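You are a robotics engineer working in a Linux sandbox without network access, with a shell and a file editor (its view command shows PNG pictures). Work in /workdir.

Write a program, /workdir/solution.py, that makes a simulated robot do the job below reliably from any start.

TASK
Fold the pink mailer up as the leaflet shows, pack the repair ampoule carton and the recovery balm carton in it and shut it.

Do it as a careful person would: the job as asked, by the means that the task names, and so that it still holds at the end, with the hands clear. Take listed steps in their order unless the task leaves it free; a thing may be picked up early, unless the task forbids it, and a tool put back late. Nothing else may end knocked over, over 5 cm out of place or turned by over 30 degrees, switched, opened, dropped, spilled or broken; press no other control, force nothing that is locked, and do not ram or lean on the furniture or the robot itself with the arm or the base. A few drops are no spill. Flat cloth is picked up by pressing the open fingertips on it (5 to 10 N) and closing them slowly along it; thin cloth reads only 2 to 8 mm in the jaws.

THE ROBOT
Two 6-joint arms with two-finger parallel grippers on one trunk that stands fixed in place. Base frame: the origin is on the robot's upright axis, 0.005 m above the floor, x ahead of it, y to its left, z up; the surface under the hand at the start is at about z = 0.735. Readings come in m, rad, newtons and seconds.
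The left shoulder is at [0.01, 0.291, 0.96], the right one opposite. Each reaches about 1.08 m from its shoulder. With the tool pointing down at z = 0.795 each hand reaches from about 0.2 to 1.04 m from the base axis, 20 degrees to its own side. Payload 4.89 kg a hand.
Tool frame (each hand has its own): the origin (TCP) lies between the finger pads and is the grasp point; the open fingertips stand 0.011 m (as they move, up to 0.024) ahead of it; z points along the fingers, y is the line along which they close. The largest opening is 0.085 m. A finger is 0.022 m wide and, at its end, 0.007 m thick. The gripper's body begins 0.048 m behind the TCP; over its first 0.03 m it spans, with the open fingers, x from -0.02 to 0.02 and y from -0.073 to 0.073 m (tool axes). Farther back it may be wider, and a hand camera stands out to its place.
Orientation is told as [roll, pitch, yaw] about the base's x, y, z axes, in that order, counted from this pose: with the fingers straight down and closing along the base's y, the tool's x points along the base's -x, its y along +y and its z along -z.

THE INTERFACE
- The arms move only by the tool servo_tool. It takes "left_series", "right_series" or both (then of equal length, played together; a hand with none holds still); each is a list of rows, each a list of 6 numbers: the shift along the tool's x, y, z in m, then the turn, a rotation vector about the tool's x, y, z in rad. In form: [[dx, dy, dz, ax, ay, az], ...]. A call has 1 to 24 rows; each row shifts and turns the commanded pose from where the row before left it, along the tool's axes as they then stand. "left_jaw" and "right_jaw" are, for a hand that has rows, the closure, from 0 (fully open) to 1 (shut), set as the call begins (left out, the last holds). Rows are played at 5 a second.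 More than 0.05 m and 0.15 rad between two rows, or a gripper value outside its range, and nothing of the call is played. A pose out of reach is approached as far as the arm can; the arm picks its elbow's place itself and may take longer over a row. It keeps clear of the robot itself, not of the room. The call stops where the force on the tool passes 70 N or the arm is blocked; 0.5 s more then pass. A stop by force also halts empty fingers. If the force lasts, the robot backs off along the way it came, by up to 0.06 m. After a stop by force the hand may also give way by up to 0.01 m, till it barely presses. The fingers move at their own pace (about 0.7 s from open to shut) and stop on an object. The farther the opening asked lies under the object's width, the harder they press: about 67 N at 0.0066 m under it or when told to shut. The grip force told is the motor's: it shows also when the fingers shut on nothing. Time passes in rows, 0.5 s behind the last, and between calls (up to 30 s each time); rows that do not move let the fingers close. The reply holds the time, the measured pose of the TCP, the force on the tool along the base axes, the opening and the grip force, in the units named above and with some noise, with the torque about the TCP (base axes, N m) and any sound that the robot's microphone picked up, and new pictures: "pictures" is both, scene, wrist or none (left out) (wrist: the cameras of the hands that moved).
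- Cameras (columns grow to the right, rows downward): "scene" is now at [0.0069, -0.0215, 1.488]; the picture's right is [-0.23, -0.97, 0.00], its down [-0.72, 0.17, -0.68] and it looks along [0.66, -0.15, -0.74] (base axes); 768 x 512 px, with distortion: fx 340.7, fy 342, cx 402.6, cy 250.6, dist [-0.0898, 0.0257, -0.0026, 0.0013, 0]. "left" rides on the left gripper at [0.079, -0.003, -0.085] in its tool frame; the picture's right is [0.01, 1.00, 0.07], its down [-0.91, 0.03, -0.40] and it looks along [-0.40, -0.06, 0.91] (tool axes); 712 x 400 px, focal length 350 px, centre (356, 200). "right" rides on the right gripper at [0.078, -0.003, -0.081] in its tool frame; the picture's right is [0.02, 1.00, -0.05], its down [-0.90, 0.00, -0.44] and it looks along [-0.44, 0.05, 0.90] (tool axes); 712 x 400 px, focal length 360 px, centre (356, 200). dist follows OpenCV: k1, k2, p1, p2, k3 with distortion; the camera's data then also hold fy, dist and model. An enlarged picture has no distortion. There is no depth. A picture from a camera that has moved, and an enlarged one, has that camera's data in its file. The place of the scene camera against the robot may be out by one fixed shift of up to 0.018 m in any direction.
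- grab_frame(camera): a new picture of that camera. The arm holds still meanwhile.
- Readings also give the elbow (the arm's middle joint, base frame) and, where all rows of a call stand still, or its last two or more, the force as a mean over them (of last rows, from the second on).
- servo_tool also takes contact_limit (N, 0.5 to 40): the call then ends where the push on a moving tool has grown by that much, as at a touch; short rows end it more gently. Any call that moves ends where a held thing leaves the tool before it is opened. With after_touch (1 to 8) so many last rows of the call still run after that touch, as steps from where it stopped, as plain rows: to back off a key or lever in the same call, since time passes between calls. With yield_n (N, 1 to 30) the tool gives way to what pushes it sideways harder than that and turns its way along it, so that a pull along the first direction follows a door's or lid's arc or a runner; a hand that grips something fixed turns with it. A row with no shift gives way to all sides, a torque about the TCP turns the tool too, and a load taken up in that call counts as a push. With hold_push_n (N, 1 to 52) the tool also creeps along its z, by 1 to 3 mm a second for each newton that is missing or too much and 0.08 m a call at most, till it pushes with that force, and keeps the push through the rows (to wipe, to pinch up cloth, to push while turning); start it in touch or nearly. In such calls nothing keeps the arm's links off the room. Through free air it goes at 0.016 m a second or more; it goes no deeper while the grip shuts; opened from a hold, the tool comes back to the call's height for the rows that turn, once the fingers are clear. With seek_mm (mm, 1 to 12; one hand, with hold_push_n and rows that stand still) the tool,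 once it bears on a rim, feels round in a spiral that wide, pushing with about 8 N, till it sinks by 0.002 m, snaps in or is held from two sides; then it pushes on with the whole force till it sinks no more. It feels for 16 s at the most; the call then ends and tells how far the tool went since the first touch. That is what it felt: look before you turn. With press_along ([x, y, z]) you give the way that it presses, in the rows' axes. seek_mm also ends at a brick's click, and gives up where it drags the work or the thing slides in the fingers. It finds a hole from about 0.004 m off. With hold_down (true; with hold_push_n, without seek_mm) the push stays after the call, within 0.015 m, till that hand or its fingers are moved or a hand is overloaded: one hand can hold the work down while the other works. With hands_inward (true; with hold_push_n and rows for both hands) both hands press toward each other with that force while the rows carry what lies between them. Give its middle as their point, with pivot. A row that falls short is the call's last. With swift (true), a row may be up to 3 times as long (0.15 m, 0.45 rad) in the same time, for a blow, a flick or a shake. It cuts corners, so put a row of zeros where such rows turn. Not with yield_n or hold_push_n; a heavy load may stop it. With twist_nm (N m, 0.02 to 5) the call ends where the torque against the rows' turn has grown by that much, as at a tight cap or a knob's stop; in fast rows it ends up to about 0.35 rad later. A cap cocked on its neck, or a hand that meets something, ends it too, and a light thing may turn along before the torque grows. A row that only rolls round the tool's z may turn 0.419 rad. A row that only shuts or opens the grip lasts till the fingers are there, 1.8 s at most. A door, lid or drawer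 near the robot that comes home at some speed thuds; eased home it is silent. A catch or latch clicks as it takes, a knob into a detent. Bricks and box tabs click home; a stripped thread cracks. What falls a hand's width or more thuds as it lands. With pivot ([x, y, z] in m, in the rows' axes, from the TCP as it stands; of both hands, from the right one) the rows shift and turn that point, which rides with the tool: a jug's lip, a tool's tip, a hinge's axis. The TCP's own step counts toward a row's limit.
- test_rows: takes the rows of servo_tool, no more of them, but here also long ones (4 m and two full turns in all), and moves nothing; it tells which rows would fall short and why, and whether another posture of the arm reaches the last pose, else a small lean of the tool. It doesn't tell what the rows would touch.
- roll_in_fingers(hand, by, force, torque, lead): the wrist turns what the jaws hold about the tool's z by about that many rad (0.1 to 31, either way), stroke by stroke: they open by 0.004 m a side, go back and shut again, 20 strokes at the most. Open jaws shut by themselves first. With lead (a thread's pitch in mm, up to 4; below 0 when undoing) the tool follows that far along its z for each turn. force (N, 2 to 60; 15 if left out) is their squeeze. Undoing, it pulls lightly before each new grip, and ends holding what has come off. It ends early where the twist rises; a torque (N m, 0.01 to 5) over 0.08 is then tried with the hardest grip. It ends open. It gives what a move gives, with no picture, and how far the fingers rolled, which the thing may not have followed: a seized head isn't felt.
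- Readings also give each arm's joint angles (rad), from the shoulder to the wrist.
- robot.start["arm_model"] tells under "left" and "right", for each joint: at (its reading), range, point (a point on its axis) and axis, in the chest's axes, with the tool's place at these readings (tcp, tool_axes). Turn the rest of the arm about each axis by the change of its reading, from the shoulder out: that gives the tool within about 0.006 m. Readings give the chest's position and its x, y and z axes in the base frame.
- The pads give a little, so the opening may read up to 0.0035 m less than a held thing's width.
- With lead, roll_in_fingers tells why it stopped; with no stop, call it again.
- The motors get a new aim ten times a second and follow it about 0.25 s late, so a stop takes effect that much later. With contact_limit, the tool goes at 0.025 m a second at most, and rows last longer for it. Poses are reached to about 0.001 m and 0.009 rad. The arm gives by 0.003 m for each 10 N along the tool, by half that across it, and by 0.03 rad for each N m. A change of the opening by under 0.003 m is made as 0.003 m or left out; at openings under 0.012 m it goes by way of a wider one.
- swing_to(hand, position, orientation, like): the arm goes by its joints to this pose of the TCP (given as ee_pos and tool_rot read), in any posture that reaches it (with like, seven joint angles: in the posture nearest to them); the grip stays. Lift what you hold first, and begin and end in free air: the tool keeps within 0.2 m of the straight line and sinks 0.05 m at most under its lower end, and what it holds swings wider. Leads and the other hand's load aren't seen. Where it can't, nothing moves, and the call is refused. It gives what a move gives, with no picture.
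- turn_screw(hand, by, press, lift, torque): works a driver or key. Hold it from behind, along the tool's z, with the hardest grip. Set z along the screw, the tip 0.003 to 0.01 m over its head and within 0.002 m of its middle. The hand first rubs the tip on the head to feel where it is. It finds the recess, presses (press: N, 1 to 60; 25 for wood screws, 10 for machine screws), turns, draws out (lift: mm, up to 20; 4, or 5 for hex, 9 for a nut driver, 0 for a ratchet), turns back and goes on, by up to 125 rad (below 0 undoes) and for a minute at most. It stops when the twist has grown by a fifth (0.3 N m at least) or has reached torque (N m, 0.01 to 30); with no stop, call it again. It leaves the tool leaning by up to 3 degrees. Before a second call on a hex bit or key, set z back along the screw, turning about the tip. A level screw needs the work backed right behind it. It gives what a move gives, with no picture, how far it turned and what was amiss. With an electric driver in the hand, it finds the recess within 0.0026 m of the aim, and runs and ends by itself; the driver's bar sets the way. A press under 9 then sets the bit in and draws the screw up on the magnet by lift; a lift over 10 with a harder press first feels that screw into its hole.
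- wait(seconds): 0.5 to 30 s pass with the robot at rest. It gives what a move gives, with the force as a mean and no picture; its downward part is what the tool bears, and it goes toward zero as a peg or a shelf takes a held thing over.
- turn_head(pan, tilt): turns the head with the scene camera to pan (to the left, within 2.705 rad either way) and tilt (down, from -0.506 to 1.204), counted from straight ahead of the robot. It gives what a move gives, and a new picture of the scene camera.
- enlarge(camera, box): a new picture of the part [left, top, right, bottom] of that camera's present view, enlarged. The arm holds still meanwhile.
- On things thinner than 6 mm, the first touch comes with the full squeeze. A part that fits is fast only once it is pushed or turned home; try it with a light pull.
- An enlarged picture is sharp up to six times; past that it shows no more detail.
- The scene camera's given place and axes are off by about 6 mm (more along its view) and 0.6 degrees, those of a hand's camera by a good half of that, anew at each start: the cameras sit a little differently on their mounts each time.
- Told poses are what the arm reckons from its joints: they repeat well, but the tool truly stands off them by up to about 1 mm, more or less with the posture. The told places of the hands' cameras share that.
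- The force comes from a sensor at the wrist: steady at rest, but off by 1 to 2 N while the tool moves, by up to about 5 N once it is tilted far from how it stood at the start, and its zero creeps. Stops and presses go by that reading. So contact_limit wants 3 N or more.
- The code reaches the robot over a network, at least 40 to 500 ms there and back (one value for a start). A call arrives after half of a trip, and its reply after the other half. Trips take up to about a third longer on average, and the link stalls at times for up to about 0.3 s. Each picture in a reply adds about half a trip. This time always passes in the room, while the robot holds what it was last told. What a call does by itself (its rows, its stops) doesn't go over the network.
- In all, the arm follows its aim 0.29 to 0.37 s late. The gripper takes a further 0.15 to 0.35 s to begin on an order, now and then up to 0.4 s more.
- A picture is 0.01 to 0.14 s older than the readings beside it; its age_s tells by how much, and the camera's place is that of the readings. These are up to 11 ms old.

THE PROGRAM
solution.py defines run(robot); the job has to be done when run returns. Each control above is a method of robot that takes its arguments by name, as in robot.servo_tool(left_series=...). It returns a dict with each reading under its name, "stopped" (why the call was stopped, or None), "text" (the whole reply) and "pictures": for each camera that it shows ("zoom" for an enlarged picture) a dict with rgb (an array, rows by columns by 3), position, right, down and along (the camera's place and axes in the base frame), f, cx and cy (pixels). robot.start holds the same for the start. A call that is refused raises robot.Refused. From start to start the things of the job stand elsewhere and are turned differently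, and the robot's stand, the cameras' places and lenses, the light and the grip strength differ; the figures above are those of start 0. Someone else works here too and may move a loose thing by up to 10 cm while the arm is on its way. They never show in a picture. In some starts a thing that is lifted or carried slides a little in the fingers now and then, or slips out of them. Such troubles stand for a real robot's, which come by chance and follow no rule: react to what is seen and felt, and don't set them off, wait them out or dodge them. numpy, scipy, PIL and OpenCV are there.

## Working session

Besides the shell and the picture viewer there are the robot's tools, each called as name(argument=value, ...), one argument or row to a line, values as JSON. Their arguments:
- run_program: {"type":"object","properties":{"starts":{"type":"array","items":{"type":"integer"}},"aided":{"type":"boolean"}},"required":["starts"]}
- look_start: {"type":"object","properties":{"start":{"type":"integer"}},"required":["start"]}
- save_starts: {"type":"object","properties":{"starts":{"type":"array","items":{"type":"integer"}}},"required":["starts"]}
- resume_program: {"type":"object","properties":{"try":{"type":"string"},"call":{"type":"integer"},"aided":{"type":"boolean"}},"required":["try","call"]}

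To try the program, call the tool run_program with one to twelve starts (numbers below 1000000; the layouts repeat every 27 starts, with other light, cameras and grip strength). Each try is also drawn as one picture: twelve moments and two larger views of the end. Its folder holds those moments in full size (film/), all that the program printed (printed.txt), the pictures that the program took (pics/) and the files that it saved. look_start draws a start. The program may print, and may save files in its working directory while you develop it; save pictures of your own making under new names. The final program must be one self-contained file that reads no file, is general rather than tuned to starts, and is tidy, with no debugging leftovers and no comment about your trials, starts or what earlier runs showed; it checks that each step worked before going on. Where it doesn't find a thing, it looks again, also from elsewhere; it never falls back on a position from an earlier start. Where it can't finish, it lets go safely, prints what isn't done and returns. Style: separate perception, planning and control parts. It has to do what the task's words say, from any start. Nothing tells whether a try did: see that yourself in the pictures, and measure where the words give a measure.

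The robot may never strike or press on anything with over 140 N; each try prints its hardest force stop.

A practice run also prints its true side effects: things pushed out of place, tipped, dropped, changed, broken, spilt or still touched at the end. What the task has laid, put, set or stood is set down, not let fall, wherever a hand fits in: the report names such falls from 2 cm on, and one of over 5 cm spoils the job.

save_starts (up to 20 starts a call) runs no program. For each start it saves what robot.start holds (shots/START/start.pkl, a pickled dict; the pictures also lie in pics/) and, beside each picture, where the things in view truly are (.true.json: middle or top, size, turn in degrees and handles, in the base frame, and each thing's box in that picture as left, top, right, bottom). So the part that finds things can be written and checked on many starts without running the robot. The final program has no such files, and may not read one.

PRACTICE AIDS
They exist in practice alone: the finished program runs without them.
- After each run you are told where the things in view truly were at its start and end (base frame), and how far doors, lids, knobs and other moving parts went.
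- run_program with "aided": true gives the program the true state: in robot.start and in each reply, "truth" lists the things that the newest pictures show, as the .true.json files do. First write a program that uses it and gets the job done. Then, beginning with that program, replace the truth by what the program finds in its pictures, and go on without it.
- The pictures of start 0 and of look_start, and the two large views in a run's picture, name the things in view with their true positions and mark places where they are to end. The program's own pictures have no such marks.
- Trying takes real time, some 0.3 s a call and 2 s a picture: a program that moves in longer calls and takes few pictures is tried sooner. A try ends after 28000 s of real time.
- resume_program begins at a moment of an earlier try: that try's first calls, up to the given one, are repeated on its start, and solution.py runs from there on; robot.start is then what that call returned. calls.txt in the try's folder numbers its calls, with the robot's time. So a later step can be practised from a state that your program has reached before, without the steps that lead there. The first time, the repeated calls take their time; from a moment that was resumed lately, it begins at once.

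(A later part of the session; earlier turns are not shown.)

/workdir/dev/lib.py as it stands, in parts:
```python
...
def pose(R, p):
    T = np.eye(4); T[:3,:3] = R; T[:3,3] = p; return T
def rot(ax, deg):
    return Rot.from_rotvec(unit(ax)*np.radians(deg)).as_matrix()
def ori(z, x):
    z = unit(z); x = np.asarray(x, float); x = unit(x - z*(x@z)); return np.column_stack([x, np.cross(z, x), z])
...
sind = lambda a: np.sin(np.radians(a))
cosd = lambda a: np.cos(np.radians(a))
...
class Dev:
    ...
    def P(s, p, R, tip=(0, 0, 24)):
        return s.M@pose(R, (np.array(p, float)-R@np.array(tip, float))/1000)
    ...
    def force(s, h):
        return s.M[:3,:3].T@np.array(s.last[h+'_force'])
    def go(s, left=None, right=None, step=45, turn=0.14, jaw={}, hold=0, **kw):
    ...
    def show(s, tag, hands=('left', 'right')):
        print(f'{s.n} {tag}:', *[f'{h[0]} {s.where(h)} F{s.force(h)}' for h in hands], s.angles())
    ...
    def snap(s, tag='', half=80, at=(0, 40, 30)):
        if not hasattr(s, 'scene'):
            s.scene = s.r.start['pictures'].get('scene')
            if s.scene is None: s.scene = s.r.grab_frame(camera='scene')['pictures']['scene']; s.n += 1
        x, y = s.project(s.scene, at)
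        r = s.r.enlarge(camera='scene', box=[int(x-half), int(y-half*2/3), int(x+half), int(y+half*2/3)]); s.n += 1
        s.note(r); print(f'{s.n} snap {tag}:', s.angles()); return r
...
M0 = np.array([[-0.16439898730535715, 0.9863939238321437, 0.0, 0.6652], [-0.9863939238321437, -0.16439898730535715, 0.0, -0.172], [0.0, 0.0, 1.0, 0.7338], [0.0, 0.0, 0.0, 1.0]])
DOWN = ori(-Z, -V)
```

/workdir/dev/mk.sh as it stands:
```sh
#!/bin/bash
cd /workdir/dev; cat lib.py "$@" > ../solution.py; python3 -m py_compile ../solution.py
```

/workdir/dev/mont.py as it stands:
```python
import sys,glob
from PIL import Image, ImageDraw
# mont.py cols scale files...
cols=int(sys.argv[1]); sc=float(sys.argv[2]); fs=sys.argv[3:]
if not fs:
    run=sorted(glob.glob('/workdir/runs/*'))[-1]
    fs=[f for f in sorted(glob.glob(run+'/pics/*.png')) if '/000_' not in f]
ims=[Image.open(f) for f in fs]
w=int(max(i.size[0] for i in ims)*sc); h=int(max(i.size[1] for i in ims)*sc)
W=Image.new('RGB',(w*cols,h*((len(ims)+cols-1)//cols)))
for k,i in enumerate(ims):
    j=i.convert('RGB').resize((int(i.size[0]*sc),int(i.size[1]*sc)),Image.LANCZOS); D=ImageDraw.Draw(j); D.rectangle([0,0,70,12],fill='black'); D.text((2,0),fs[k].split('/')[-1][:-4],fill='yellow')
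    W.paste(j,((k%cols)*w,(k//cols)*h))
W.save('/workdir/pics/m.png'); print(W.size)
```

```bash
cd /workdir/dev; cat > e2.py <<'EOF'
def run(robot):
    d = Dev(robot, M0)
    RL = rot(U,-15)@rot(V,-45)@ori(-Z,U)
    tl = (-11,0,24); t=(-11,0,24)
    d.go(left=d.P((0,10,60),RL,tl), right=d.P((22,-125,60),DOWN,t), jaw={'left':1,'right':1})
    d.go(left=d.P((0,10,8),RL,tl), right=d.P((22,-122,2),DOWN,t), step=15)
    d.go(left=d.P((0,10,-9),RL,tl), right=d.P((22,-122,-2),DOWN,t), step=2); d.show('touch')
    d.go(right=d.P((22,-109,-2),DOWN,t),hold=2,step=2); d.show(f'v')
    def arc(a,r=55): return d.P((22,-52-(r+2)*cosd(a),.2+(r+2)*sind(a)),DOWN,t)
    for a in (5,10,15,20,25,30,37,45):
        d.go(right=[arc(a-1),arc(a)],hold=2,step=2); d.show(f'a{a}',['right'])
        if a>10 and d.seen['pink mailer front wall']['now']<7: return
    d.go(right=d.P((22,-94,30),DOWN,t),step=3); d.show('down',['right'])
    for v in (-125,-70,-110,-56,-100,-42,-90):
        d.go(right=d.P((22,v,30),DOWN,t),step=5,hold=3); d.show(f'v{v}',['right'])
    d.go(right=[d.P((22,-60,40),DOWN,t),d.P((22,-25,35),DOWN,t)],step=5,hold=3); d.show('over',['right'])
    d.go(right=d.P((22,-80,45),DOWN,t),step=5,hold=3); d.show('rel',['right'])
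    d.go(right=[d.P((22,-25,35),DOWN,t),d.P((22,-10,20),DOWN,t)],step=5,hold=3); d.show('over',['right'])
    d.go(right=[d.P((22,-30,60),DOWN,t),d.P((22,-80,60),DOWN,t)],step=5,hold=3); d.show('rel',['right'])
    d.go(right=d.cmd['right'],hold=23); d.show('wait',['right'])
    d.snap()
EOF
./mk.sh e2.py
```

```text
(no output)
```

run_program(
  starts=[0],
  aided=true,
)

```text
start 0: the program ran to its end; ended at 16 s after 7 calls; force stops 0; side effects: care box is still touched; picture: runs/008_start0/film.png
truly, at the start (base frame, m): pink mailer middle [0.665, -0.172, 0.736], turned -99.0 degrees; repair ampoule carton middle [0.768, 0.091, 0.744], turned -83.0 degrees; pink mailer inside top [0.669, -0.173, 0.738], turned -99.0 degrees; recovery balm carton middle [0.621, -0.568, 0.744], turned -71.0 degrees; pink mailer left front ear middle [0.601, -0.049, 0.736], turned to -0.0 degrees (shut 90.0, open 0.0); pink mailer left inner wall middle [0.697, 0.017, 0.736], turned to 0.0 degrees (shut 90.0, open 0.0); pink mailer left wall top middle [0.691, -0.017, 0.736], turned to 0.0 degrees (shut 90.0, open 0.0); pink mailer left outer wall middle [0.685, -0.051, 0.736], turned to -0.0 degrees (shut 90.0, open 0.0); pink mailer right inner wall middle [0.634, -0.361, 0.736], turned to 0.0 degrees (shut 90.0, open 0.0); pink mailer right wall top middle [0.639, -0.328, 0.736], turned to 0.0 degrees (shut 90.0, open 0.0); pink mailer front wall middle [0.581, -0.158, 0.736], turned to 0.0 degrees (shut 90.0, open 0.0); pink mailer right outer wall middle [0.645, -0.293, 0.736], turned to -0.0 degrees (shut 90.0, open 0.0); pink mailer right front ear middle [0.564, -0.268, 0.736], turned to -0.0 degrees (shut 90.0, open 0.0); pink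 mailer left back ear middle [0.767, -0.076, 0.736], turned to 0.0 degrees (shut 90.0, open 0.0); pink mailer right back ear middle [0.73, -0.296, 0.736], turned to 0.0 degrees (shut 90.0, open 0.0); pink mailer right lid wing middle [0.816, -0.301, 0.736], turned to 0.0 degrees (shut 90.0, open 0.0)
truly, at the end (base frame, m): pink mailer middle [0.671, -0.172, 0.736], turned -99.0 degrees; repair ampoule carton middle [0.768, 0.091, 0.744], turned -83.0 degrees; pink mailer inside top [0.675, -0.173, 0.738], turned -99.0 degrees; recovery balm carton middle [0.621, -0.568, 0.744], turned -71.0 degrees; pink mailer front wall middle [0.587, -0.159, 0.736], turned to 0.0 degrees (shut 90.0, open 0.0); pink mailer back wall middle [0.756, -0.185, 0.736], turned to 0.0 degrees (shut 90.0, open 0.0); pink mailer right front ear middle [0.571, -0.269, 0.736], turned to 0.0 degrees (shut 90.0, open 0.0); pink mailer left outer wall middle [0.69, -0.051, 0.736], turned to 0.0 degrees (shut 90.0, open 0.0); pink mailer left back ear middle [0.771, -0.075, 0.736], turned to 0.1 degrees (shut 90.0, open 0.0); pink mailer right outer wall middle [0.652, -0.293, 0.736], turned to 0.0 degrees (shut 90.0, open 0.0); pink mailer right back ear middle [0.737, -0.295, 0.736], turned to 0.0 degrees (shut 90.0, open 0.0); pink mailer left front ear middle [0.605, -0.049, 0.736], turned to 0.0 degrees (shut 90.0, open 0.0); pink mailer left wall top middle [0.695, -0.017, 0.736], turned to 0.0 degrees (shut 90.0, open 0.0); pink mailer lid middle [0.838, -0.198, 0.736], turned to -0.0 degrees (shut 90.0, open 0.0); pink mailer right wall top middle [0.647, -0.328, 0.736], turned to -0.0 degrees (shut 90.0, open 0.0); pink mailer left inner wall middle [0.7, 0.017, 0.736], turned to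 -0.0 degrees (shut 90.0, open 0.0)
truly, parts that move: pink mailer left front ear turns from 90 (shut) to 0 (open) degrees: -0 at the start, -0 to -0 on the way, 0 at the end; pink mailer left inner wall turns from 90 (shut) to 0 (open) degrees: 0 at the start, 0 to 0 on the way, -0 at the end; pink mailer left wall top turns from 90 (shut) to 0 (open) degrees: 0 at the start, 0 to 0 on the way, 0 at the end; pink mailer left outer wall turns from 90 (shut) to 0 (open) degrees: -0 at the start, -0 to -0 on the way, 0 at the end; pink mailer right inner wall turns from 90 (shut) to 0 (open) degrees: 0 at the start, 0 to 0 on the way, 0 at the end; pink mailer right wall top turns from 90 (shut) to 0 (open) degrees: 0 at the start, 0 to 0 on the way, -0 at the end; pink mailer front wall turns from 90 (shut) to 0 (open) degrees: 0 at the start, 0 to 7.6 on the way, 0 at the end; pink mailer right outer wall turns from 90 (shut) to 0 (open) degrees: -0 at the start, -0 to -0 on the way, 0 at the end
3 touch: l [ 7.3 11.5 10.7] F[ 0.4 -6.7 28.5] r [  21.9 -132.4    0. ] F[-0.  -1.1  2. ]  @[ 0.  -0.2  2.2] -99.0 0
4 v: l [ 5.4 15.3 10.6] F[-1.   3.2 25.3] r [  21.7 -123.1   -0.2] F[  0.3 -11.3   4.1]  @[-0.8  4.7  2.2] -99.0 0
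5 a5: r [  22.1 -122.5    4.2] F[ 2.2 -9.5 -0.7] FW=4 @[-1.   5.7  2.2] -99.0 0
6 a10: r [  22.3 -121.7    8.5] F[ 2.2 -8.7 -1.4] FW=8 @[-1.   5.7  2.2] -99.0 0
7 a15: r [  22.1 -117.7   15.6] F[ 0.1  0.  -0.1]  @[-1.   5.7  2.2] -99.0 0
```

```bash
cd /workdir/dev; cat > e3.py <<'EOF'
def run(robot):
    d = Dev(robot, M0)
    RL = rot(V,-40)@ori(-Z,U)
    tl = (-11,0,24); t=(-11,0,24)
    RR = ori(-Z,U)
    d.go(left=d.P((-20,0,60),RL,tl), right=d.P((170,0,60),RR,t), jaw={'left':1,'right':1})
    d.go(left=d.P((-20,0,8),RL,tl), right=d.P((170,0,6),RR,t), step=15,hold=2); d.show('free')
    d.go(left=d.P((-20,0,-9),RL,tl), right=d.P((170,0,-1),RR,t), step=2,hold=2); d.show('touch')
    d.go(right=d.P((190,0,-1),RR,t), step=2,hold=2); d.show('drag card')
    d.go(right=[d.P((190,0,10),RR,t),d.P((250,0,10),RR,t),d.P((250,0,-4),RR,t),d.P((230,0,-4),RR,t)], step=5,hold=2); d.show('drag table',['right'])
    d.go(right=d.P((226,0,-.5),RR,t),left=[d.P((-20,0,10),RL,tl),d.P((60,0,10),RL,tl),d.P((60,0,-7),RL,tl)],step=5)
    d.go(right=d.P((216,0,-.5),RR,t),hold=2,step=2); d.show('edge')
    def arc(a,r=125.5): return d.P((90.7+r*cosd(a),0,.2+r*sind(a)),RR,t)
    for a in (3,6,9,12,15,20,25,30,40,50):
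        d.go(right=[arc(a-2),arc(a)],hold=2,step=3); d.show(f'a{a}',['right'])
    d.snap()
    d.go(right=d.P((175,0,60),RR,t),step=4,hold=2); d.show('under',['right'])
    d.go(right=d.P((235,0,50),RR,t),step=4,hold=2); d.show('rel',['right'])
EOF
./mk.sh e3.py
```

```text
(no output)
```

run_program(
  starts=[0],
  aided=true,
)

```text
start 0: the program ran to its end; ended at 52 s after 20 calls; force stops 0; side effects: care box is still touched; picture: runs/009_start0/film.png
truly, at the start (base frame, m): pink mailer middle [0.665, -0.172, 0.736], turned -99.0 degrees; repair ampoule carton middle [0.768, 0.091, 0.744], turned -83.0 degrees; pink mailer inside top [0.669, -0.173, 0.738], turned -99.0 degrees; recovery balm carton middle [0.621, -0.568, 0.744], turned -71.0 degrees; pink mailer left front ear middle [0.601, -0.049, 0.736], turned to -0.0 degrees (shut 90.0, open 0.0); pink mailer left inner wall middle [0.697, 0.017, 0.736], turned to 0.0 degrees (shut 90.0, open 0.0); pink mailer left wall top middle [0.691, -0.017, 0.736], turned to 0.0 degrees (shut 90.0, open 0.0); pink mailer left outer wall middle [0.685, -0.051, 0.736], turned to -0.0 degrees (shut 90.0, open 0.0); pink mailer right inner wall middle [0.634, -0.361, 0.736], turned to 0.0 degrees (shut 90.0, open 0.0); pink mailer right wall top middle [0.639, -0.328, 0.736], turned to 0.0 degrees (shut 90.0, open 0.0); pink mailer front wall middle [0.581, -0.158, 0.736], turned to 0.0 degrees (shut 90.0, open 0.0); pink mailer right outer wall middle [0.645, -0.293, 0.736], turned to -0.0 degrees (shut 90.0, open 0.0); pink mailer right front ear middle [0.564, -0.268, 0.736], turned to -0.0 degrees (shut 90.0, open 0.0); pink mailer left back ear middle [0.767, -0.076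, 0.736], turned to 0.0 degrees (shut 90.0, open 0.0); pink mailer right back ear middle [0.73, -0.296, 0.736], turned to 0.0 degrees (shut 90.0, open 0.0); pink mailer right lid wing middle [0.816, -0.301, 0.736], turned to 0.0 degrees (shut 90.0, open 0.0)
truly, at the end (base frame, m): pink mailer middle [0.668, -0.171, 0.736], turned -100.0 degrees; repair ampoule carton middle [0.768, 0.091, 0.744], turned -83.0 degrees; pink mailer inside top [0.672, -0.172, 0.738], turned -100.0 degrees; recovery balm carton middle [0.621, -0.568, 0.744], turned -71.0 degrees; pink mailer right outer wall middle [0.647, -0.292, 0.737], turned to 0.8 degrees (shut 90.0, open 0.0); pink mailer right inner wall middle [0.636, -0.36, 0.738], turned to 0.4 degrees (shut 90.0, open 0.0); pink mailer front wall middle [0.584, -0.157, 0.736], turned to 0.0 degrees (shut 90.0, open 0.0); pink mailer back wall middle [0.752, -0.186, 0.736], turned to 0.0 degrees (shut 90.0, open 0.0); pink mailer right front ear middle [0.566, -0.267, 0.736], turned to 0.0 degrees (shut 90.0, open 0.0); pink mailer right back ear middle [0.732, -0.295, 0.736], turned to 0.0 degrees (shut 90.0, open 0.0); pink mailer right wall top middle [0.641, -0.326, 0.737], turned to 0.1 degrees (shut 90.0, open 0.0); pink mailer left outer wall middle [0.688, -0.051, 0.736], turned to 0.0 degrees (shut 90.0, open 0.0); pink mailer right lid wing middle [0.818, -0.301, 0.736], turned to 0.0 degrees (shut 90.0, open 0.0); pink mailer lid middle [0.835, -0.2, 0.736], turned to -0.0 degrees (shut 90.0, open 0.0); pink mailer left front ear middle [0.603, -0.047, 0.736], turned to 0.0 degrees (shut 90.0, open 0.0); pink mailer left back ear middle [0.769, -0.076, 0.736], turned to 0.0 degrees (shut 90.0, open 0.0)
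truly, parts that move: pink mailer left front ear turns from 90 (shut) to 0 (open) degrees: -0 at the start, -0 to -0 on the way, 0 at the end; pink mailer left inner wall turns from 90 (shut) to 0 (open) degrees: 0 at the start, 0 to 0 on the way, -0 at the end; pink mailer left wall top turns from 90 (shut) to 0 (open) degrees: 0 at the start, 0 to 0 on the way, -0 at the end; pink mailer left outer wall turns from 90 (shut) to 0 (open) degrees: -0 at the start, -0 to -0 on the way, 0 at the end; pink mailer right inner wall turns from 90 (shut) to 0 (open) degrees: 0 at the start, 0 to 13 on the way, 0.4 at the end; pink mailer right wall top turns from 90 (shut) to 0 (open) degrees: 0 at the start, 0 to 13.8 on the way, 0.1 at the end; pink mailer front wall turns from 90 (shut) to 0 (open) degrees: 0 at the start, 0 to 0 on the way, 0 at the end; pink mailer right outer wall turns from 90 (shut) to 0 (open) degrees: -0 at the start, -0 to 11.3 on the way, 0.8 at the end
2 free: l [-11.9  -0.2  14.8] F[1.  1.2 1.9] r [180.7   0.4   6.3] F[-0.2 -0.2  0.1]  @[ 0.  -0.2  2.2] -99.0 0
3 touch: l [-11.7  -0.   10.1] F[-0.7 -5.2 25.1] r [180.6   0.1   2.8] F[ 0.3 -0.9  8.2]  @[ 0.  -0.2  2.2] -99.0 0
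4 drag card: l [-11.7   0.1  10.1] F[-0.4 -5.  25.1] r [199.    0.2   2.9] F[-4.9 -0.1  7.9]  @[ 0.  -0.2  2.2] -99.0 0
5 drag table: r [243.    0.1   0. ] F[ 5.4 -0.5  9.2]  @[ 0.  -0.2  2.2] -99.0 0
7 edge: l [66.3  0.9 10. ] F[-5.  -3.1 20.1] r [231.   -0.    0.2] F[11.4 -0.1  2. ]  @[-1.3  1.6  2.2] -100.0 0
8 a3: r [230.6   0.1   6.6] F[11.1  0.1  0.5] RIW=1 ROW=2 RWT=1 @[-1.3  1.6  2.2] -100.0 0
9 a6: r [229.5   0.2  13.7] F[ 8.6 -0.2  0.6] RIW=6 RWT=6 @[-1.3  1.6  2.2] -100.0 0
10 a9: r [227.9   0.4  20.4] F[7.  0.  0.7] RIW=9 RWT=9 @[-1.3  1.6  2.2] -100.0 0
11 a12: r [226.5   0.3  27. ] F[ 6.1 -0.2  1. ] RIW=10 ROW=2 RWT=10 @[-1.4  2.6  2.2] -100.0 0
12 a15: r [224.3   0.4  33.1] F[4.6 0.9 0.4] RIW=11 ROW=4 RWT=12 @[-1.4  2.6  2.2] -100.0 0
13 a20: r [220.9   0.3  43.4] F[5.  1.1 0.8] RIW=12 ROW=7 RWT=13 @[-1.4  2.6  2.2] -100.0 0
14 a25: r [216.7  -0.   53.7] F[2.7 1.1 0.3] RIW=13 ROW=11 RWT=14 @[-1.4  2.6  2.2] -100.0 0
15 a30: r [210.   -0.4  63.1] F[ 0.1 -0.3  0. ] ROW=1 @[-1.4  2.6  2.2] -100.0 0
16 a40: r [197.9  -0.   81. ] F[-0.1 -0.1 -0.3] ROW=1 @[-1.4  2.6  2.2] -100.0 0
17 a50: r [182.7  -0.1  96.5] F[ 0.3 -0.  -0.4] ROW=1 @[-1.4  2.6  2.2] -100.0 0
18 snap : ROW=1 @[-1.4  2.6  2.2] -100.0 0
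19 under: r [186.6  -0.2  60.3] F[-0.   0.2  0.3] ROW=1 @[-1.4  2.6  2.2] -100.0 0
20 rel: r [247.    0.2  50.7] F[-0.3  0.   0. ] ROW=1 @[-1.4  2.6  2.2] -100.0 0
```

```bash
cd /workdir/dev; cat > e4.py <<'EOF'
def run(robot):
    d = Dev(robot, M0@pose(rot(Z,-.5),[-.0014,.0026,0]))
    RL = rot(V,-40)@ori(-Z,U)
    tl = (-11,0,24); t=(11,0,24)
    RR = lambda a: rot(V,a)@ori(-Z,-U)
    d.go(left=[d.P((60,0,10),RL,tl),d.P((-20,0,10),RL,tl)], right=[d.P((240,0,60),DOWN,t),d.P((228,0,20),RR(0),t)],step=15)
    d.go(left=d.P((-20,0,-7),RL,tl),right=d.P((228,0,-.5),RR(0),t),step=4)
    d.go(right=d.P((218,0,-.5),RR(0),t),hold=2,step=2); d.show('edge')
    d.go(right=[d.P((216,0,10),RR(10),t),d.P((212,0,20),RR(45),t)],hold=2,step=2); d.show('roll',['right'])
    d.go(right=[d.P((180,0,22),RR(55),t),d.P((140,0,22),RR(50),t)],hold=2,step=5); d.show('in',['right'])
    def arc(a,r=52): return d.P((90.7+r*cosd(a)+1.5*sind(a),0,1.5+r*sind(a)-1.5*cosd(a)),RR(max(0,min(40,70-a))),t)
    prev=25
    for a in (40,60,90,110):
        d.go(right=[arc(x) for x in np.arange(prev,a+1,5)],hold=2,step=6); d.show(f'a{a}',['right'])
        if a==90: d.snap()
        d.go(right=[arc(x) for x in np.arange(a,24,-10)]+[d.P((230,0,22),RR(40),t)],hold=2,step=16); d.show('rel',[])
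        d.go(right=[d.P((230,0,18),RR(45),t),d.P((140,0,20),RR(45),t)],step=8)
    d.snap()
EOF
./mk.sh e4.py
```

```text
(no output)
```

resume_program(
  try="009_start0",
  call=20,
  aided=true,
)

```text
start 0: the program ran to its end; ended at 119 s after 21 calls; force stops 0; side effects: care box is still touched; picture: runs/010_start0/film.png
truly, at the start (base frame, m): pink mailer middle [0.665, -0.172, 0.736], turned -99.0 degrees; repair ampoule carton middle [0.768, 0.091, 0.744], turned -83.0 degrees; pink mailer inside top [0.669, -0.173, 0.738], turned -99.0 degrees; recovery balm carton middle [0.621, -0.568, 0.744], turned -71.0 degrees; pink mailer left front ear middle [0.601, -0.049, 0.736], turned to -0.0 degrees (shut 90.0, open 0.0); pink mailer left inner wall middle [0.697, 0.017, 0.736], turned to 0.0 degrees (shut 90.0, open 0.0); pink mailer left wall top middle [0.691, -0.017, 0.736], turned to 0.0 degrees (shut 90.0, open 0.0); pink mailer left outer wall middle [0.685, -0.051, 0.736], turned to -0.0 degrees (shut 90.0, open 0.0); pink mailer right inner wall middle [0.634, -0.361, 0.736], turned to 0.0 degrees (shut 90.0, open 0.0); pink mailer right wall top middle [0.639, -0.328, 0.736], turned to 0.0 degrees (shut 90.0, open 0.0); pink mailer front wall middle [0.581, -0.158, 0.736], turned to 0.0 degrees (shut 90.0, open 0.0); pink mailer right outer wall middle [0.645, -0.293, 0.736], turned to -0.0 degrees (shut 90.0, open 0.0); pink mailer right front ear middle [0.564, -0.268, 0.736], turned to -0.0 degrees (shut 90.0, open 0.0); pink mailer left back ear middle [0.767, -0.076, 0.736], turned to 0.0 degrees (shut 90.0, open 0.0); pink mailer right back ear middle [0.73, -0.296, 0.736], turned to 0.0 degrees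 (shut 90.0, open 0.0); pink mailer right lid wing middle [0.816, -0.301, 0.736], turned to 0.0 degrees (shut 90.0, open 0.0)
truly, at the end (base frame, m): pink mailer middle [0.681, -0.107, 0.736], turned -102.0 degrees; repair ampoule carton middle [0.781, 0.124, 0.744], turned -108.0 degrees; pink mailer inside top [0.685, -0.108, 0.738], turned -102.0 degrees; recovery balm carton middle [0.621, -0.568, 0.744], turned -71.0 degrees; pink mailer right inner wall middle [0.643, -0.295, 0.736], turned to 0.4 degrees (shut 90.0, open 0.0); pink mailer right wall top middle [0.65, -0.262, 0.736], turned to 0.1 degrees (shut 90.0, open 0.0); pink mailer right outer wall middle [0.657, -0.227, 0.736], turned to 0.0 degrees (shut 90.0, open 0.0); pink mailer front wall middle [0.598, -0.09, 0.736], turned to 0.0 degrees (shut 90.0, open 0.0); pink mailer back wall middle [0.765, -0.125, 0.736], turned to 0.0 degrees (shut 90.0, open 0.0); pink mailer right front ear middle [0.576, -0.199, 0.736], turned to 0.0 degrees (shut 90.0, open 0.0); pink mailer right back ear middle [0.741, -0.233, 0.736], turned to 0.0 degrees (shut 90.0, open 0.0); pink mailer left outer wall middle [0.706, 0.013, 0.736], turned to 0.1 degrees (shut 90.0, open 0.0); pink mailer left front ear middle [0.621, 0.018, 0.736], turned to 0.0 degrees (shut 90.0, open 0.0); pink mailer left back ear middle [0.786, -0.015, 0.736], turned to 0.0 degrees (shut 90.0, open 0.0); pink mailer lid middle [0.847, -0.142, 0.736], turned to -0.0 degrees (shut 90.0, open 0.0); pink mailer right lid wing middle [0.827, -0.242, 0.736], turned to 0.0 degrees (shut 90.0, open 0.0)
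truly, parts that move: pink mailer left front ear turns from 90 (shut) to 0 (open) degrees: -0 at the start, -0 to -0 on the way, 0 at the end; pink mailer left inner wall turns from 90 (shut) to 0 (open) degrees: 0 at the start, 0 to 0 on the way, -0 at the end; pink mailer left wall top turns from 90 (shut) to 0 (open) degrees: 0 at the start, 0 to 0 on the way, -0 at the end; pink mailer left outer wall turns from 90 (shut) to 0 (open) degrees: -0 at the start, -0 to 0.1 on the way, 0.1 at the end; pink mailer right inner wall turns from 90 (shut) to 0 (open) degrees: 0 at the start, 0 to 13 on the way, 0.4 at the end; pink mailer right wall top turns from 90 (shut) to 0 (open) degrees: 0 at the start, 0 to 13.8 on the way, 0.1 at the end; pink mailer front wall turns from 90 (shut) to 0 (open) degrees: 0 at the start, 0 to 0 on the way, 0 at the end; pink mailer right outer wall turns from 90 (shut) to 0 (open) degrees: -0 at the start, -0 to 11.3 on the way, 0 at the end
3 edge: l [-9.6 -0.4  9.8] F[-0.4 -7.1 38.9] r [230.    0.5  -0.1] F[0.8 0.2 0.8]  @[-65.3   1.7   2.2] -102.0 0
4 roll: r [220.6  -0.1  13.4] F[-0.9  0.1 -0.4]  @[-65.3   1.7   2.2] -102.0 0
5 in: r [148.    0.3  14.1] F[-0.9  0.3 -0.5]  @[-65.3   1.7   2.2] -102.0 0
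6 a40: r [142.1   0.5  29.4] F[-0.4 -0.2 -0.2]  @[-65.3   1.7   2.2] -102.0 0
7 rel:  @[-65.3   1.7   2.2] -102.0 0
9 a60: r [129.5   0.5  45.3] F[ 0.6  0.5 -0.1]  @[-65.3   1.7   2.2] -102.0 0
10 rel:  @[-65.3   1.7   2.2] -102.0 0
12 a90: r [104.3   0.4  54. ] F[ 0.4 -0.   0.2]  @[-65.3   1.7   2.2] -102.0 0
14 snap :  @[-65.3   1.7   2.2] -102.0 0
15 rel:  @[-65.3   1.7   2.2] -102.0 0
18 a110: r [85.8  0.3 51.4] F[ 0.  -0.2  0.2]  @[-65.3   1.7   2.2] -102.0 0
19 rel:  @[-65.3   1.7   2.2] -102.0 0
21 snap :  @[-65.3   1.7   2.2] -102.0 0
```

```bash
cd /workdir/dev; cat > e4.py <<'EOF'
def run(robot):
    import os
    print(os.getcwd(), os.listdir('.'), os.path.exists('/workdir/dev/lib.py'))
    d = Dev(robot, M0)
    RL = rot(V,-40)@ori(-Z,U)
    tl = (-11,0,24); t=(11,0,24)
    RR = lambda a: rot(V,a)@ori(-Z,-U)
    d.go(left=d.P((-20,0,60),RL,tl), right=d.P((228,0,60),RR(0),t), jaw={'left':1,'right':1})
    d.go(left=d.P((-20,0,8),RL,tl), right=d.P((228,0,6),RR(0),t), step=15)
    d.go(left=d.P((-20,0,-7),RL,tl),right=d.P((228,0,-.5),RR(0),t),step=3)
    d.go(right=d.P((218,0,-.5),RR(0),t),hold=2,step=2); d.show('edge')
    d.go(right=[d.P((217,0,10),RR(0),t),d.P((215,0,20),RR(0),t)],hold=2,step=2); d.show('up',['right'])
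    d.go(right=[d.P((230,0,20),RR(0),t),d.P((228,0,-.5),RR(0),t)],hold=2,step=4); d.show('rel',['right'])
    d.go(right=d.P((218,0,-.5),RR(0),t),hold=2,step=2); d.show('edge')
    d.go(right=[d.P((216,0,10),RR(10),t),d.P((212,0,20),RR(45),t)],hold=2,step=2); d.show('roll',['right'])
    d.go(right=[d.P((180,0,22),RR(55),t),d.P((140,0,22),RR(50),t)],hold=2,step=5); d.show('in',['right'])
    def arc(a,r=52): return d.P((90.7+r*cosd(a)+1.5*sind(a),0,1.5+r*sind(a)-1.5*cosd(a)),RR(max(0,min(40,70-a))),t)
    prev=25
    for a in (40,60,90,110):
        d.go(right=[arc(x) for x in np.arange(prev,a+1,5)],hold=2,step=6); d.show(f'a{a}',['right'])
        if a==90: d.snap()
        d.go(right=[arc(x) for x in np.arange(a,24,-10)]+[d.P((230,0,22),RR(40),t)],hold=2,step=16); d.show('rel',[])
        d.go(right=[d.P((230,0,18),RR(45),t),d.P((140,0,20),RR(45),t)],step=8)
    d.snap()
EOF
./mk.sh e4.py
```

```text
(no output)
```

run_program(
  starts=[0],
  aided=true,
)

```text
start 0: the program ran to its end; ended at 75 s after 24 calls; force stops 0; side effects: care box is still touched; picture: runs/011_start0/film.png
truly, at the start (base frame, m): pink mailer middle [0.665, -0.172, 0.736], turned -99.0 degrees; repair ampoule carton middle [0.768, 0.091, 0.744], turned -83.0 degrees; pink mailer inside top [0.669, -0.173, 0.738], turned -99.0 degrees; recovery balm carton middle [0.621, -0.568, 0.744], turned -71.0 degrees; pink mailer left front ear middle [0.601, -0.049, 0.736], turned to -0.0 degrees (shut 90.0, open 0.0); pink mailer left inner wall middle [0.697, 0.017, 0.736], turned to 0.0 degrees (shut 90.0, open 0.0); pink mailer left wall top middle [0.691, -0.017, 0.736], turned to 0.0 degrees (shut 90.0, open 0.0); pink mailer left outer wall middle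 [0.685, -0.051, 0.736], turned to -0.0 degrees (shut 90.0, open 0.0); pink mailer right inner wall middle [0.634, -0.361, 0.736], turned to 0.0 degrees (shut 90.0, open 0.0); pink mailer right wall top middle [0.639, -0.328, 0.736], turned to 0.0 degrees (shut 90.0, open 0.0); pink mailer front wall middle [0.581, -0.158, 0.736], turned to 0.0 degrees (shut 90.0, open 0.0); pink mailer right outer wall middle [0.645, -0.293, 0.736], turned to -0.0 degrees (shut 90.0, open 0.0); pink mailer right front ear middle [0.564, -0.268, 0.736], turned to -0.0 degrees (shut 90.0, open 0.0); pink mailer left back ear middle [0.767, -0.076, 0.736], turned to 0.0 degrees (shut 90.0, open 0.0); pink mailer right back ear middle [0.73, -0.296, 0.736], turned to 0.0 degrees (shut 90.0, open 0.0); pink mailer right lid wing middle [0.816, -0.301, 0.736], turned to 0.0 degrees (shut 90.0, open 0.0)
truly, at the end (base frame, m): pink mailer middle [0.673, -0.147, 0.736], turned -100.0 degrees; repair ampoule carton middle [0.77, 0.097, 0.744], turned -89.0 degrees; pink mailer inside top [0.677, -0.148, 0.738], turned -100.0 degrees; recovery balm carton middle [0.621, -0.568, 0.744], turned -71.0 degrees; pink mailer right wall top middle [0.65, -0.287, 0.779], turned to 16.8 degrees (shut 90.0, open 0.0); pink mailer right inner wall middle [0.646, -0.305, 0.808], turned to 1.5 degrees (shut 90.0, open 0.0); pink mailer right outer wall middle [0.654, -0.261, 0.756], turned to 39.0 degrees (shut 90.0, open 0.0); pink mailer front wall middle [0.589, -0.133, 0.736], turned to 0.1 degrees (shut 90.0, open 0.0); pink mailer back wall middle [0.757, -0.161, 0.736], turned to 0.0 degrees (shut 90.0, open 0.0); pink mailer right front ear middle [0.572, -0.243, 0.736], turned to 0.0 degrees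 (shut 90.0, open 0.0); pink mailer right back ear middle [0.738, -0.271, 0.736], turned to 0.0 degrees (shut 90.0, open 0.0); pink mailer left outer wall middle [0.693, -0.026, 0.736], turned to 0.1 degrees (shut 90.0, open 0.0); pink mailer left front ear middle [0.608, -0.023, 0.736], turned to 0.0 degrees (shut 90.0, open 0.0); pink mailer left back ear middle [0.774, -0.051, 0.736], turned to 0.0 degrees (shut 90.0, open 0.0); pink mailer left wall top middle [0.699, 0.008, 0.736], turned to 0.1 degrees (shut 90.0, open 0.0); pink mailer lid middle [0.84, -0.175, 0.736], turned to -0.0 degrees (shut 90.0, open 0.0)
truly, parts that move: pink mailer left front ear turns from 90 (shut) to 0 (open) degrees: -0 at the start, -0 to -0 on the way, 0 at the end; pink mailer left inner wall turns from 90 (shut) to 0 (open) degrees: 0 at the start, 0 to 0 on the way, -0 at the end; pink mailer left wall top turns from 90 (shut) to 0 (open) degrees: 0 at the start, 0 to 0.1 on the way, 0.1 at the end; pink mailer left outer wall turns from 90 (shut) to 0 (open) degrees: -0 at the start, -0 to 0.2 on the way, 0.1 at the end; pink mailer right inner wall turns from 90 (shut) to 0 (open) degrees: 0 at the start, 0 to 9.4 on the way, 1.5 at the end; pink mailer right wall top turns from 90 (shut) to 0 (open) degrees: 0 at the start, 0 to 34 on the way, 16.8 at the end; pink mailer front wall turns from 90 (shut) to 0 (open) degrees: 0 at the start, 0 to 0.1 on the way, 0.1 at the end; pink mailer right outer wall turns from 90 (shut) to 0 (open) degrees: -0 at the start, -0 to 81.7 on the way, 39 at the end
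/workdir/runs/011_start0 ['.link', 'solution.py', 'printed.txt', 'pics'] True
4 edge: l [-12.6   0.5  10. ] F[-2.6 -2.2 21. ] r [231.7  -0.3   0.3] F[7.4 0.  0.1]  @[-1.1  0.6  2.2] -99.0 0
5 up: r [228.4  -0.1  21.1] F[ 7.1 -0.6  0.7] RIW=9 RWT=9 @[-1.1  0.6  2.2] -99.0 0
6 rel: r [239.7  -0.5   0.5] F[0.1 0.2 0.3]  @[-1.1  0.6  2.2] -99.0 0
7 edge: l [-12.8   0.7  10. ] F[-2.6 -1.8 21.2] r [231.5  -0.2   0.7] F[ 5.7 -0.1  0. ]  @[-1.1  0.6  2.2] -99.0 0
8 roll: r [220.4   0.   13.6] F[-0.5  0.2 -0.1] RIW=4 ROW=6 RWT=5 @[-2.3  1.4  2.2] -99.0 0
9 in: r [147.4   0.2  14.6] F[ 0.1  0.6 -0.8] RIW=8 ROW=13 RWT=20 @[-25.9   3.6   2.2] -100.0 0
10 a40: r [142.   -0.1  29.8] F[ 1.   0.1 -0.5] RIW=9 ROW=27 RWT=22 @[-25.9   3.6   2.2] -100.0 0
11 rel: RIW=1 ROW=10 RWT=9 @[-25.9   3.6   2.2] -100.0 0
13 a60: r [129.5   0.4  44.4] F[1.7 0.3 0.6] RIW=9 ROW=39 RWT=34 @[-25.9   3.6   2.2] -100.0 0
14 rel: RIW=1 ROW=16 RWT=16 @[-25.9   3.6   2.2] -100.0 0
16 a90: r [103.8  -0.4  54. ] F[0.9 0.3 0.5] RIW=5 ROW=65 RWT=26 @[-25.9   3.6   2.2] -100.0 0
17 snap : RIW=5 ROW=65 RWT=26 @[-25.9   3.6   2.2] -100.0 0
18 rel: RIW=2 ROW=30 RWT=16 @[-25.9   3.6   2.2] -100.0 0
21 a110: r [86.5  0.5 50.9] F[1.3 0.5 0.2] RIW=2 ROW=82 RWT=17 @[-25.9   3.6   2.2] -100.0 0
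22 rel: RIW=2 ROW=39 RWT=17 @[-25.9   3.6   2.2] -100.0 0
24 snap : RIW=2 ROW=39 RWT=17 @[-25.9   3.6   2.2] -100.0 0
```

```bash
cd /workdir; python3 dev/mont.py 2 .8
```

```text
(1228, 409)
```

View /workdir/pics/m.png

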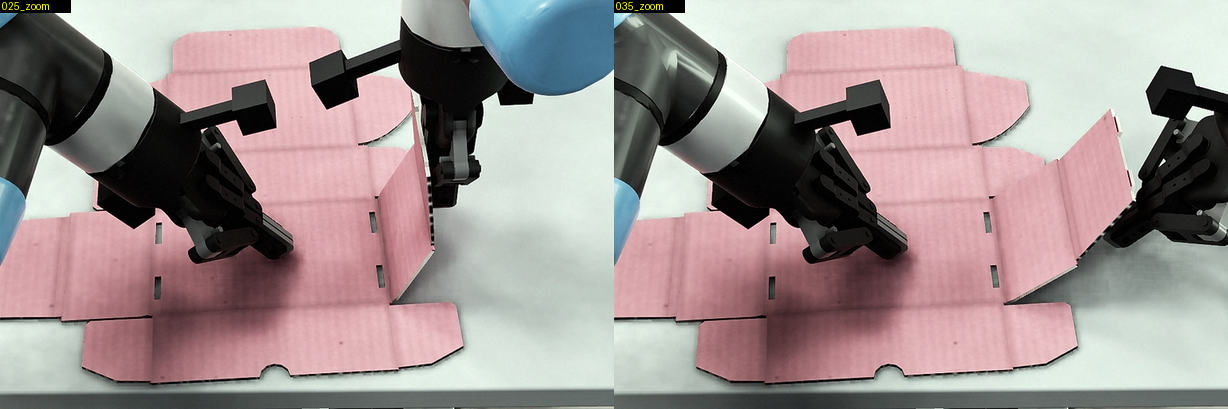

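```bash
cd /workdir/dev; head -3 ../runs/010_start0/calls.txt; tail -2 ../runs/010_start0/calls.txt; cat > e5.py <<'EOF'
def run(robot):
    d = Dev(robot, M0)
    RL = rot(V,-40)@ori(-Z,U)
    tl = (-11,0,24); t=(11,0,24)
    d.cmd['left']=d.P((-20,0,-7),RL,tl)
    RR = lambda a: rot(V,a)@ori(-Z,-U)
    d.go(left=[d.P((-20,0,20),RL,tl)],step=5)
    d.M = M0@pose(rot(Z,-.7),[-.0259,.0036,0])
    d.go(left=[d.P((-75,0,20),RL,tl),d.P((-75,0,-7),RL,tl)],step=5)
    def arc(a,r=52): return d.P((90.7+r*cosd(a)+1.5*sind(a),0,1.5+r*sind(a)-1.5*cosd(a)),RR(max(15,min(60,105-a))),t)
    def rel(a):
        d.go(right=[arc(x) for x in np.arange(a,24,-10)],hold=3,step=16); d.show('rel',[])
    for a,w in ((82,0),(82,30),(100,0),(120,0),(140,0),(160,0),(170,0)):
        d.go(right=[arc(x) for x in np.linspace(30,a,16)],hold=2,step=16); d.show(f'a{a}',['right'])
        if w:
            robot.wait(seconds=30); robot.wait(seconds=30); d.go(right=d.cmd['right'],hold=2); d.show('waited',['right'])
        if a==160: d.snap()
        rel(a)
    robot.wait(seconds=30)
    d.snap()
EOF
./mk.sh e5.py
```

```text
1 3.1 s servo_tool
2 5.0 s servo_tool
3 8.0 s servo_tool
40 118.8 s servo_tool
41 118.9 s enlarge
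```

resume_program(
  try="011_start0",
  call=24,
  aided=true,
)

```text
start 0: the program ran to its end; ended at 237 s after 23 calls; force stops 0; side effects: care box is still touched; picture: runs/012_start0/film.png
truly, at the start (base frame, m): pink mailer middle [0.665, -0.172, 0.736], turned -99.0 degrees; repair ampoule carton middle [0.768, 0.091, 0.744], turned -83.0 degrees; pink mailer inside top [0.669, -0.173, 0.738], turned -99.0 degrees; recovery balm carton middle [0.621, -0.568, 0.744], turned -71.0 degrees; pink mailer left front ear middle [0.601, -0.049, 0.736], turned to -0.0 degrees (shut 90.0, open 0.0); pink mailer left inner wall middle [0.697, 0.017, 0.736], turned to 0.0 degrees (shut 90.0, open 0.0); pink mailer left wall top middle [0.691, -0.017, 0.736], turned to 0.0 degrees (shut 90.0, open 0.0); pink mailer left outer wall middle [0.685, -0.051, 0.736], turned to -0.0 degrees (shut 90.0, open 0.0); pink mailer right inner wall middle [0.634, -0.361, 0.736], turned to 0.0 degrees (shut 90.0, open 0.0); pink mailer right wall top middle [0.639, -0.328, 0.736], turned to 0.0 degrees (shut 90.0, open 0.0); pink mailer front wall middle [0.581, -0.158, 0.736], turned to 0.0 degrees (shut 90.0, open 0.0); pink mailer right outer wall middle [0.645, -0.293, 0.736], turned to -0.0 degrees (shut 90.0, open 0.0); pink mailer right front ear middle [0.564, -0.268, 0.736], turned to -0.0 degrees (shut 90.0, open 0.0); pink mailer left back ear middle [0.767, -0.076, 0.736], turned to 0.0 degrees (shut 90.0, open 0.0); pink mailer right back ear middle [0.73, -0.296, 0.736], turned to 0.0 degrees (shut 90.0, open 0.0); pink mailer right lid wing middle [0.816, -0.301, 0.736], turned to 0.0 degrees (shut 90.0, open 0.0)
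truly, at the end (base frame, m): pink mailer middle [0.675, -0.145, 0.736], turned -99.0 degrees; repair ampoule carton middle [0.77, 0.098, 0.744], turned -90.0 degrees; pink mailer inside top [0.679, -0.146, 0.738], turned -99.0 degrees; recovery balm carton middle [0.621, -0.568, 0.744], turned -71.0 degrees; pink mailer left outer wall middle [0.695, -0.024, 0.736], turned to 0.5 degrees (shut 90.0, open 0.0); pink mailer right outer wall middle [0.66, -0.239, 0.768], turned to 82.4 degrees (shut 90.0, open 0.0); pink mailer right wall top middle [0.66, -0.243, 0.802], turned to 16.5 degrees (shut 90.0, open 0.0); pink mailer left wall top middle [0.7, 0.01, 0.737], turned to 0.1 degrees (shut 90.0, open 0.0); pink mailer left back ear middle [0.776, -0.049, 0.736], turned to 0.4 degrees (shut 90.0, open 0.0); pink mailer left front ear middle [0.61, -0.022, 0.736], turned to 0.4 degrees (shut 90.0, open 0.0); pink mailer right front ear middle [0.575, -0.242, 0.736], turned to 0.2 degrees (shut 90.0, open 0.0); pink mailer right inner wall middle [0.661, -0.237, 0.836], turned to 1.4 degrees (shut 90.0, open 0.0); pink mailer right back ear middle [0.741, -0.268, 0.736], turned to 0.6 degrees (shut 90.0, open 0.0); pink mailer left inner wall middle [0.706, 0.044, 0.737], turned to 0.0 degrees (shut 90.0, open 0.0); pink mailer back wall middle [0.76, -0.159, 0.736], turned to -0.0 degrees (shut 90.0, open 0.0); pink mailer front wall middle [0.591, -0.132, 0.736], turned to 0.0 degrees (shut 90.0, open 0.0)
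truly, parts that move: pink mailer left front ear turns from 90 (shut) to 0 (open) degrees: -0 at the start, -0 to 0.4 on the way, 0.4 at the end; pink mailer left inner wall turns from 90 (shut) to 0 (open) degrees: 0 at the start, 0 to 0.1 on the way, 0 at the end; pink mailer left wall top turns from 90 (shut) to 0 (open) degrees: 0 at the start, 0 to 0.1 on the way, 0.1 at the end; pink mailer left outer wall turns from 90 (shut) to 0 (open) degrees: -0 at the start, -0 to 0.6 on the way, 0.5 at the end; pink mailer right inner wall turns from 90 (shut) to 0 (open) degrees: 0 at the start, 0 to 9.4 on the way, 1.4 at the end; pink mailer right wall top turns from 90 (shut) to 0 (open) degrees: 0 at the start, 0 to 34 on the way, 16.5 at the end; pink mailer front wall turns from 90 (shut) to 0 (open) degrees: 0 at the start, 0 to 0.1 on the way, 0 at the end; pink mailer right outer wall turns from 90 (shut) to 0 (open) degrees: -0 at the start, -0 to 143.4 on the way, 82.4 at the end
3 a82: r [110.3  -0.3  47.8] F[ 0.9  0.2 -0.2] RIW=2 ROW=82 RWT=17 @[ 1.1 -0.8  2.2] -99.0 0
4 rel: RIW=1 ROW=42 RWT=17 @[ 1.1 -0.8  2.2] -99.0 0
5 a82: r [110.3   0.3  48.4] F[ 1.   0.1 -0.3] RIW=1 ROW=83 RWT=17 @[ 1.1 -0.8  2.2] -99.0 0
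6 waited: r [110.5   0.5  48.3] F[0.8 0.1 0. ] RIW=1 ROW=82 RWT=17 @[0.9 0.2 2.2] -100.0 0
7 rel: RIW=1 ROW=46 RWT=17 @[0.9 0.2 2.2] -100.0 0
8 a100: r [94.7  0.1 49.9] F[1.4 0.6 0.2] RIW=1 ROW=100 RWT=17 @[0.9 0.2 2.2] -100.0 0
9 rel: RIW=1 ROW=51 RWT=17 @[0.9 0.2 2.2] -100.0 0
10 a120: r [77.2  0.1 44.7] F[1.1 0.3 0. ] RIW=1 ROW=120 RWT=17 @[0.9 0.2 2.2] -100.0 0
11 rel: RIW=1 ROW=60 RWT=17 @[0.9 0.2 2.2] -100.0 0
12 a140: r [64.1  0.3 33.9] F[ 2.8 -0.4  1.7] RIW=1 ROW=139 RWT=16 @[0.9 0.2 2.2] -100.0 0
13 rel: RIW=1 ROW=72 RWT=16 @[0.9 0.2 2.2] -100.0 0
14 a160: r [58.1  1.1 30.8] F[14.3 -7.8 31.3] LOW=1 RBE=1 RIW=1 ROW=143 RWT=16 @[-1.2  0.8  2.2] -100.0 0
16 snap : LOW=1 RBE=1 RIW=1 ROW=143 RWT=16 @[-1.2  0.8  2.2] -100.0 0
17 rel: LOW=1 RBE=1 RIW=1 ROW=79 RWT=16 @[-1.2  0.8  2.2] -100.0 0
18 a170: r [58.2  1.7 29.1] F[ 24.4 -10.9  47.3] RBE=1 RIW=1 ROW=143 RWT=16 @[-3.5  2.4  2.2] -99.0 0
19 rel: RBE=1 RIW=1 ROW=82 RWT=16 @[-2.4  1.6  2.2] -99.0 0
20 snap : RBE=1 RIW=1 ROW=82 RWT=16 @[-2.4  1.6  2.2] -99.0 0
```

```bash
cd /workdir/dev; sed -n '36,47p' ../runs/012_start0/calls.txt | tr '\n' ';'; cat > e5.py <<'EOF'
def run(robot):
    d = Dev(robot, M0@pose(rot(Z,-.7),[-.0259,.0036,0]))
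    t=(11,0,24)
    RR = lambda a: rot(V,a)@ori(-Z,-U)
    def arc(a,r=52): return d.P((91.7+r*cosd(a)+1.5*sind(a),0,1.5+r*sind(a)-1.5*cosd(a)),RR(max(15,min(60,105-a))),t)
    now=lambda: d.seen['pink mailer right outer wall']['now']
    def to(a0,a):
        d.go(right=[arc(x) for x in np.linspace(a0,a,max(2,int(abs(a-a0)/7)))],hold=4,step=16)
        F=d.force('right'); return f'{now():.1f}({F[0]*sind(a)-F[2]*cosd(a):.1f})'
    to(30,60)
    for i in range(6): print('cycle',to(60,138),to(138,60))
    print('load',[to(a-10,a) for a in range(70,141,10)]); print('unload',[to(a+10,a) for a in range(130,59,-10)])
    for w in (5,30,120):
        s=to(60,138)
        for k in range(0,w,30): robot.wait(seconds=min(w,30))
        print('wait',w,s,to(138,138),to(138,60))
    for i in range(4): print('press',to(60,152),to(152,60))
    for i in range(2): print('press',to(60,165),to(165,60))
    s=to(60,152); robot.wait(seconds=30); print('press wait',s,to(152,60))
EOF
./mk.sh e5.py
```

```text
36 172.6 s servo_tool;37 176.7 s servo_tool;38 181.0 s servo_tool;39 185.5 s servo_tool;40 190.6 s servo_tool;41 190.7 s grab_frame;42 190.8 s enlarge;43 195.8 s servo_tool;44 200.9 s servo_tool;45 206.1 s servo_tool;46 236.7 s wait;47 236.8 s enlarge;
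```

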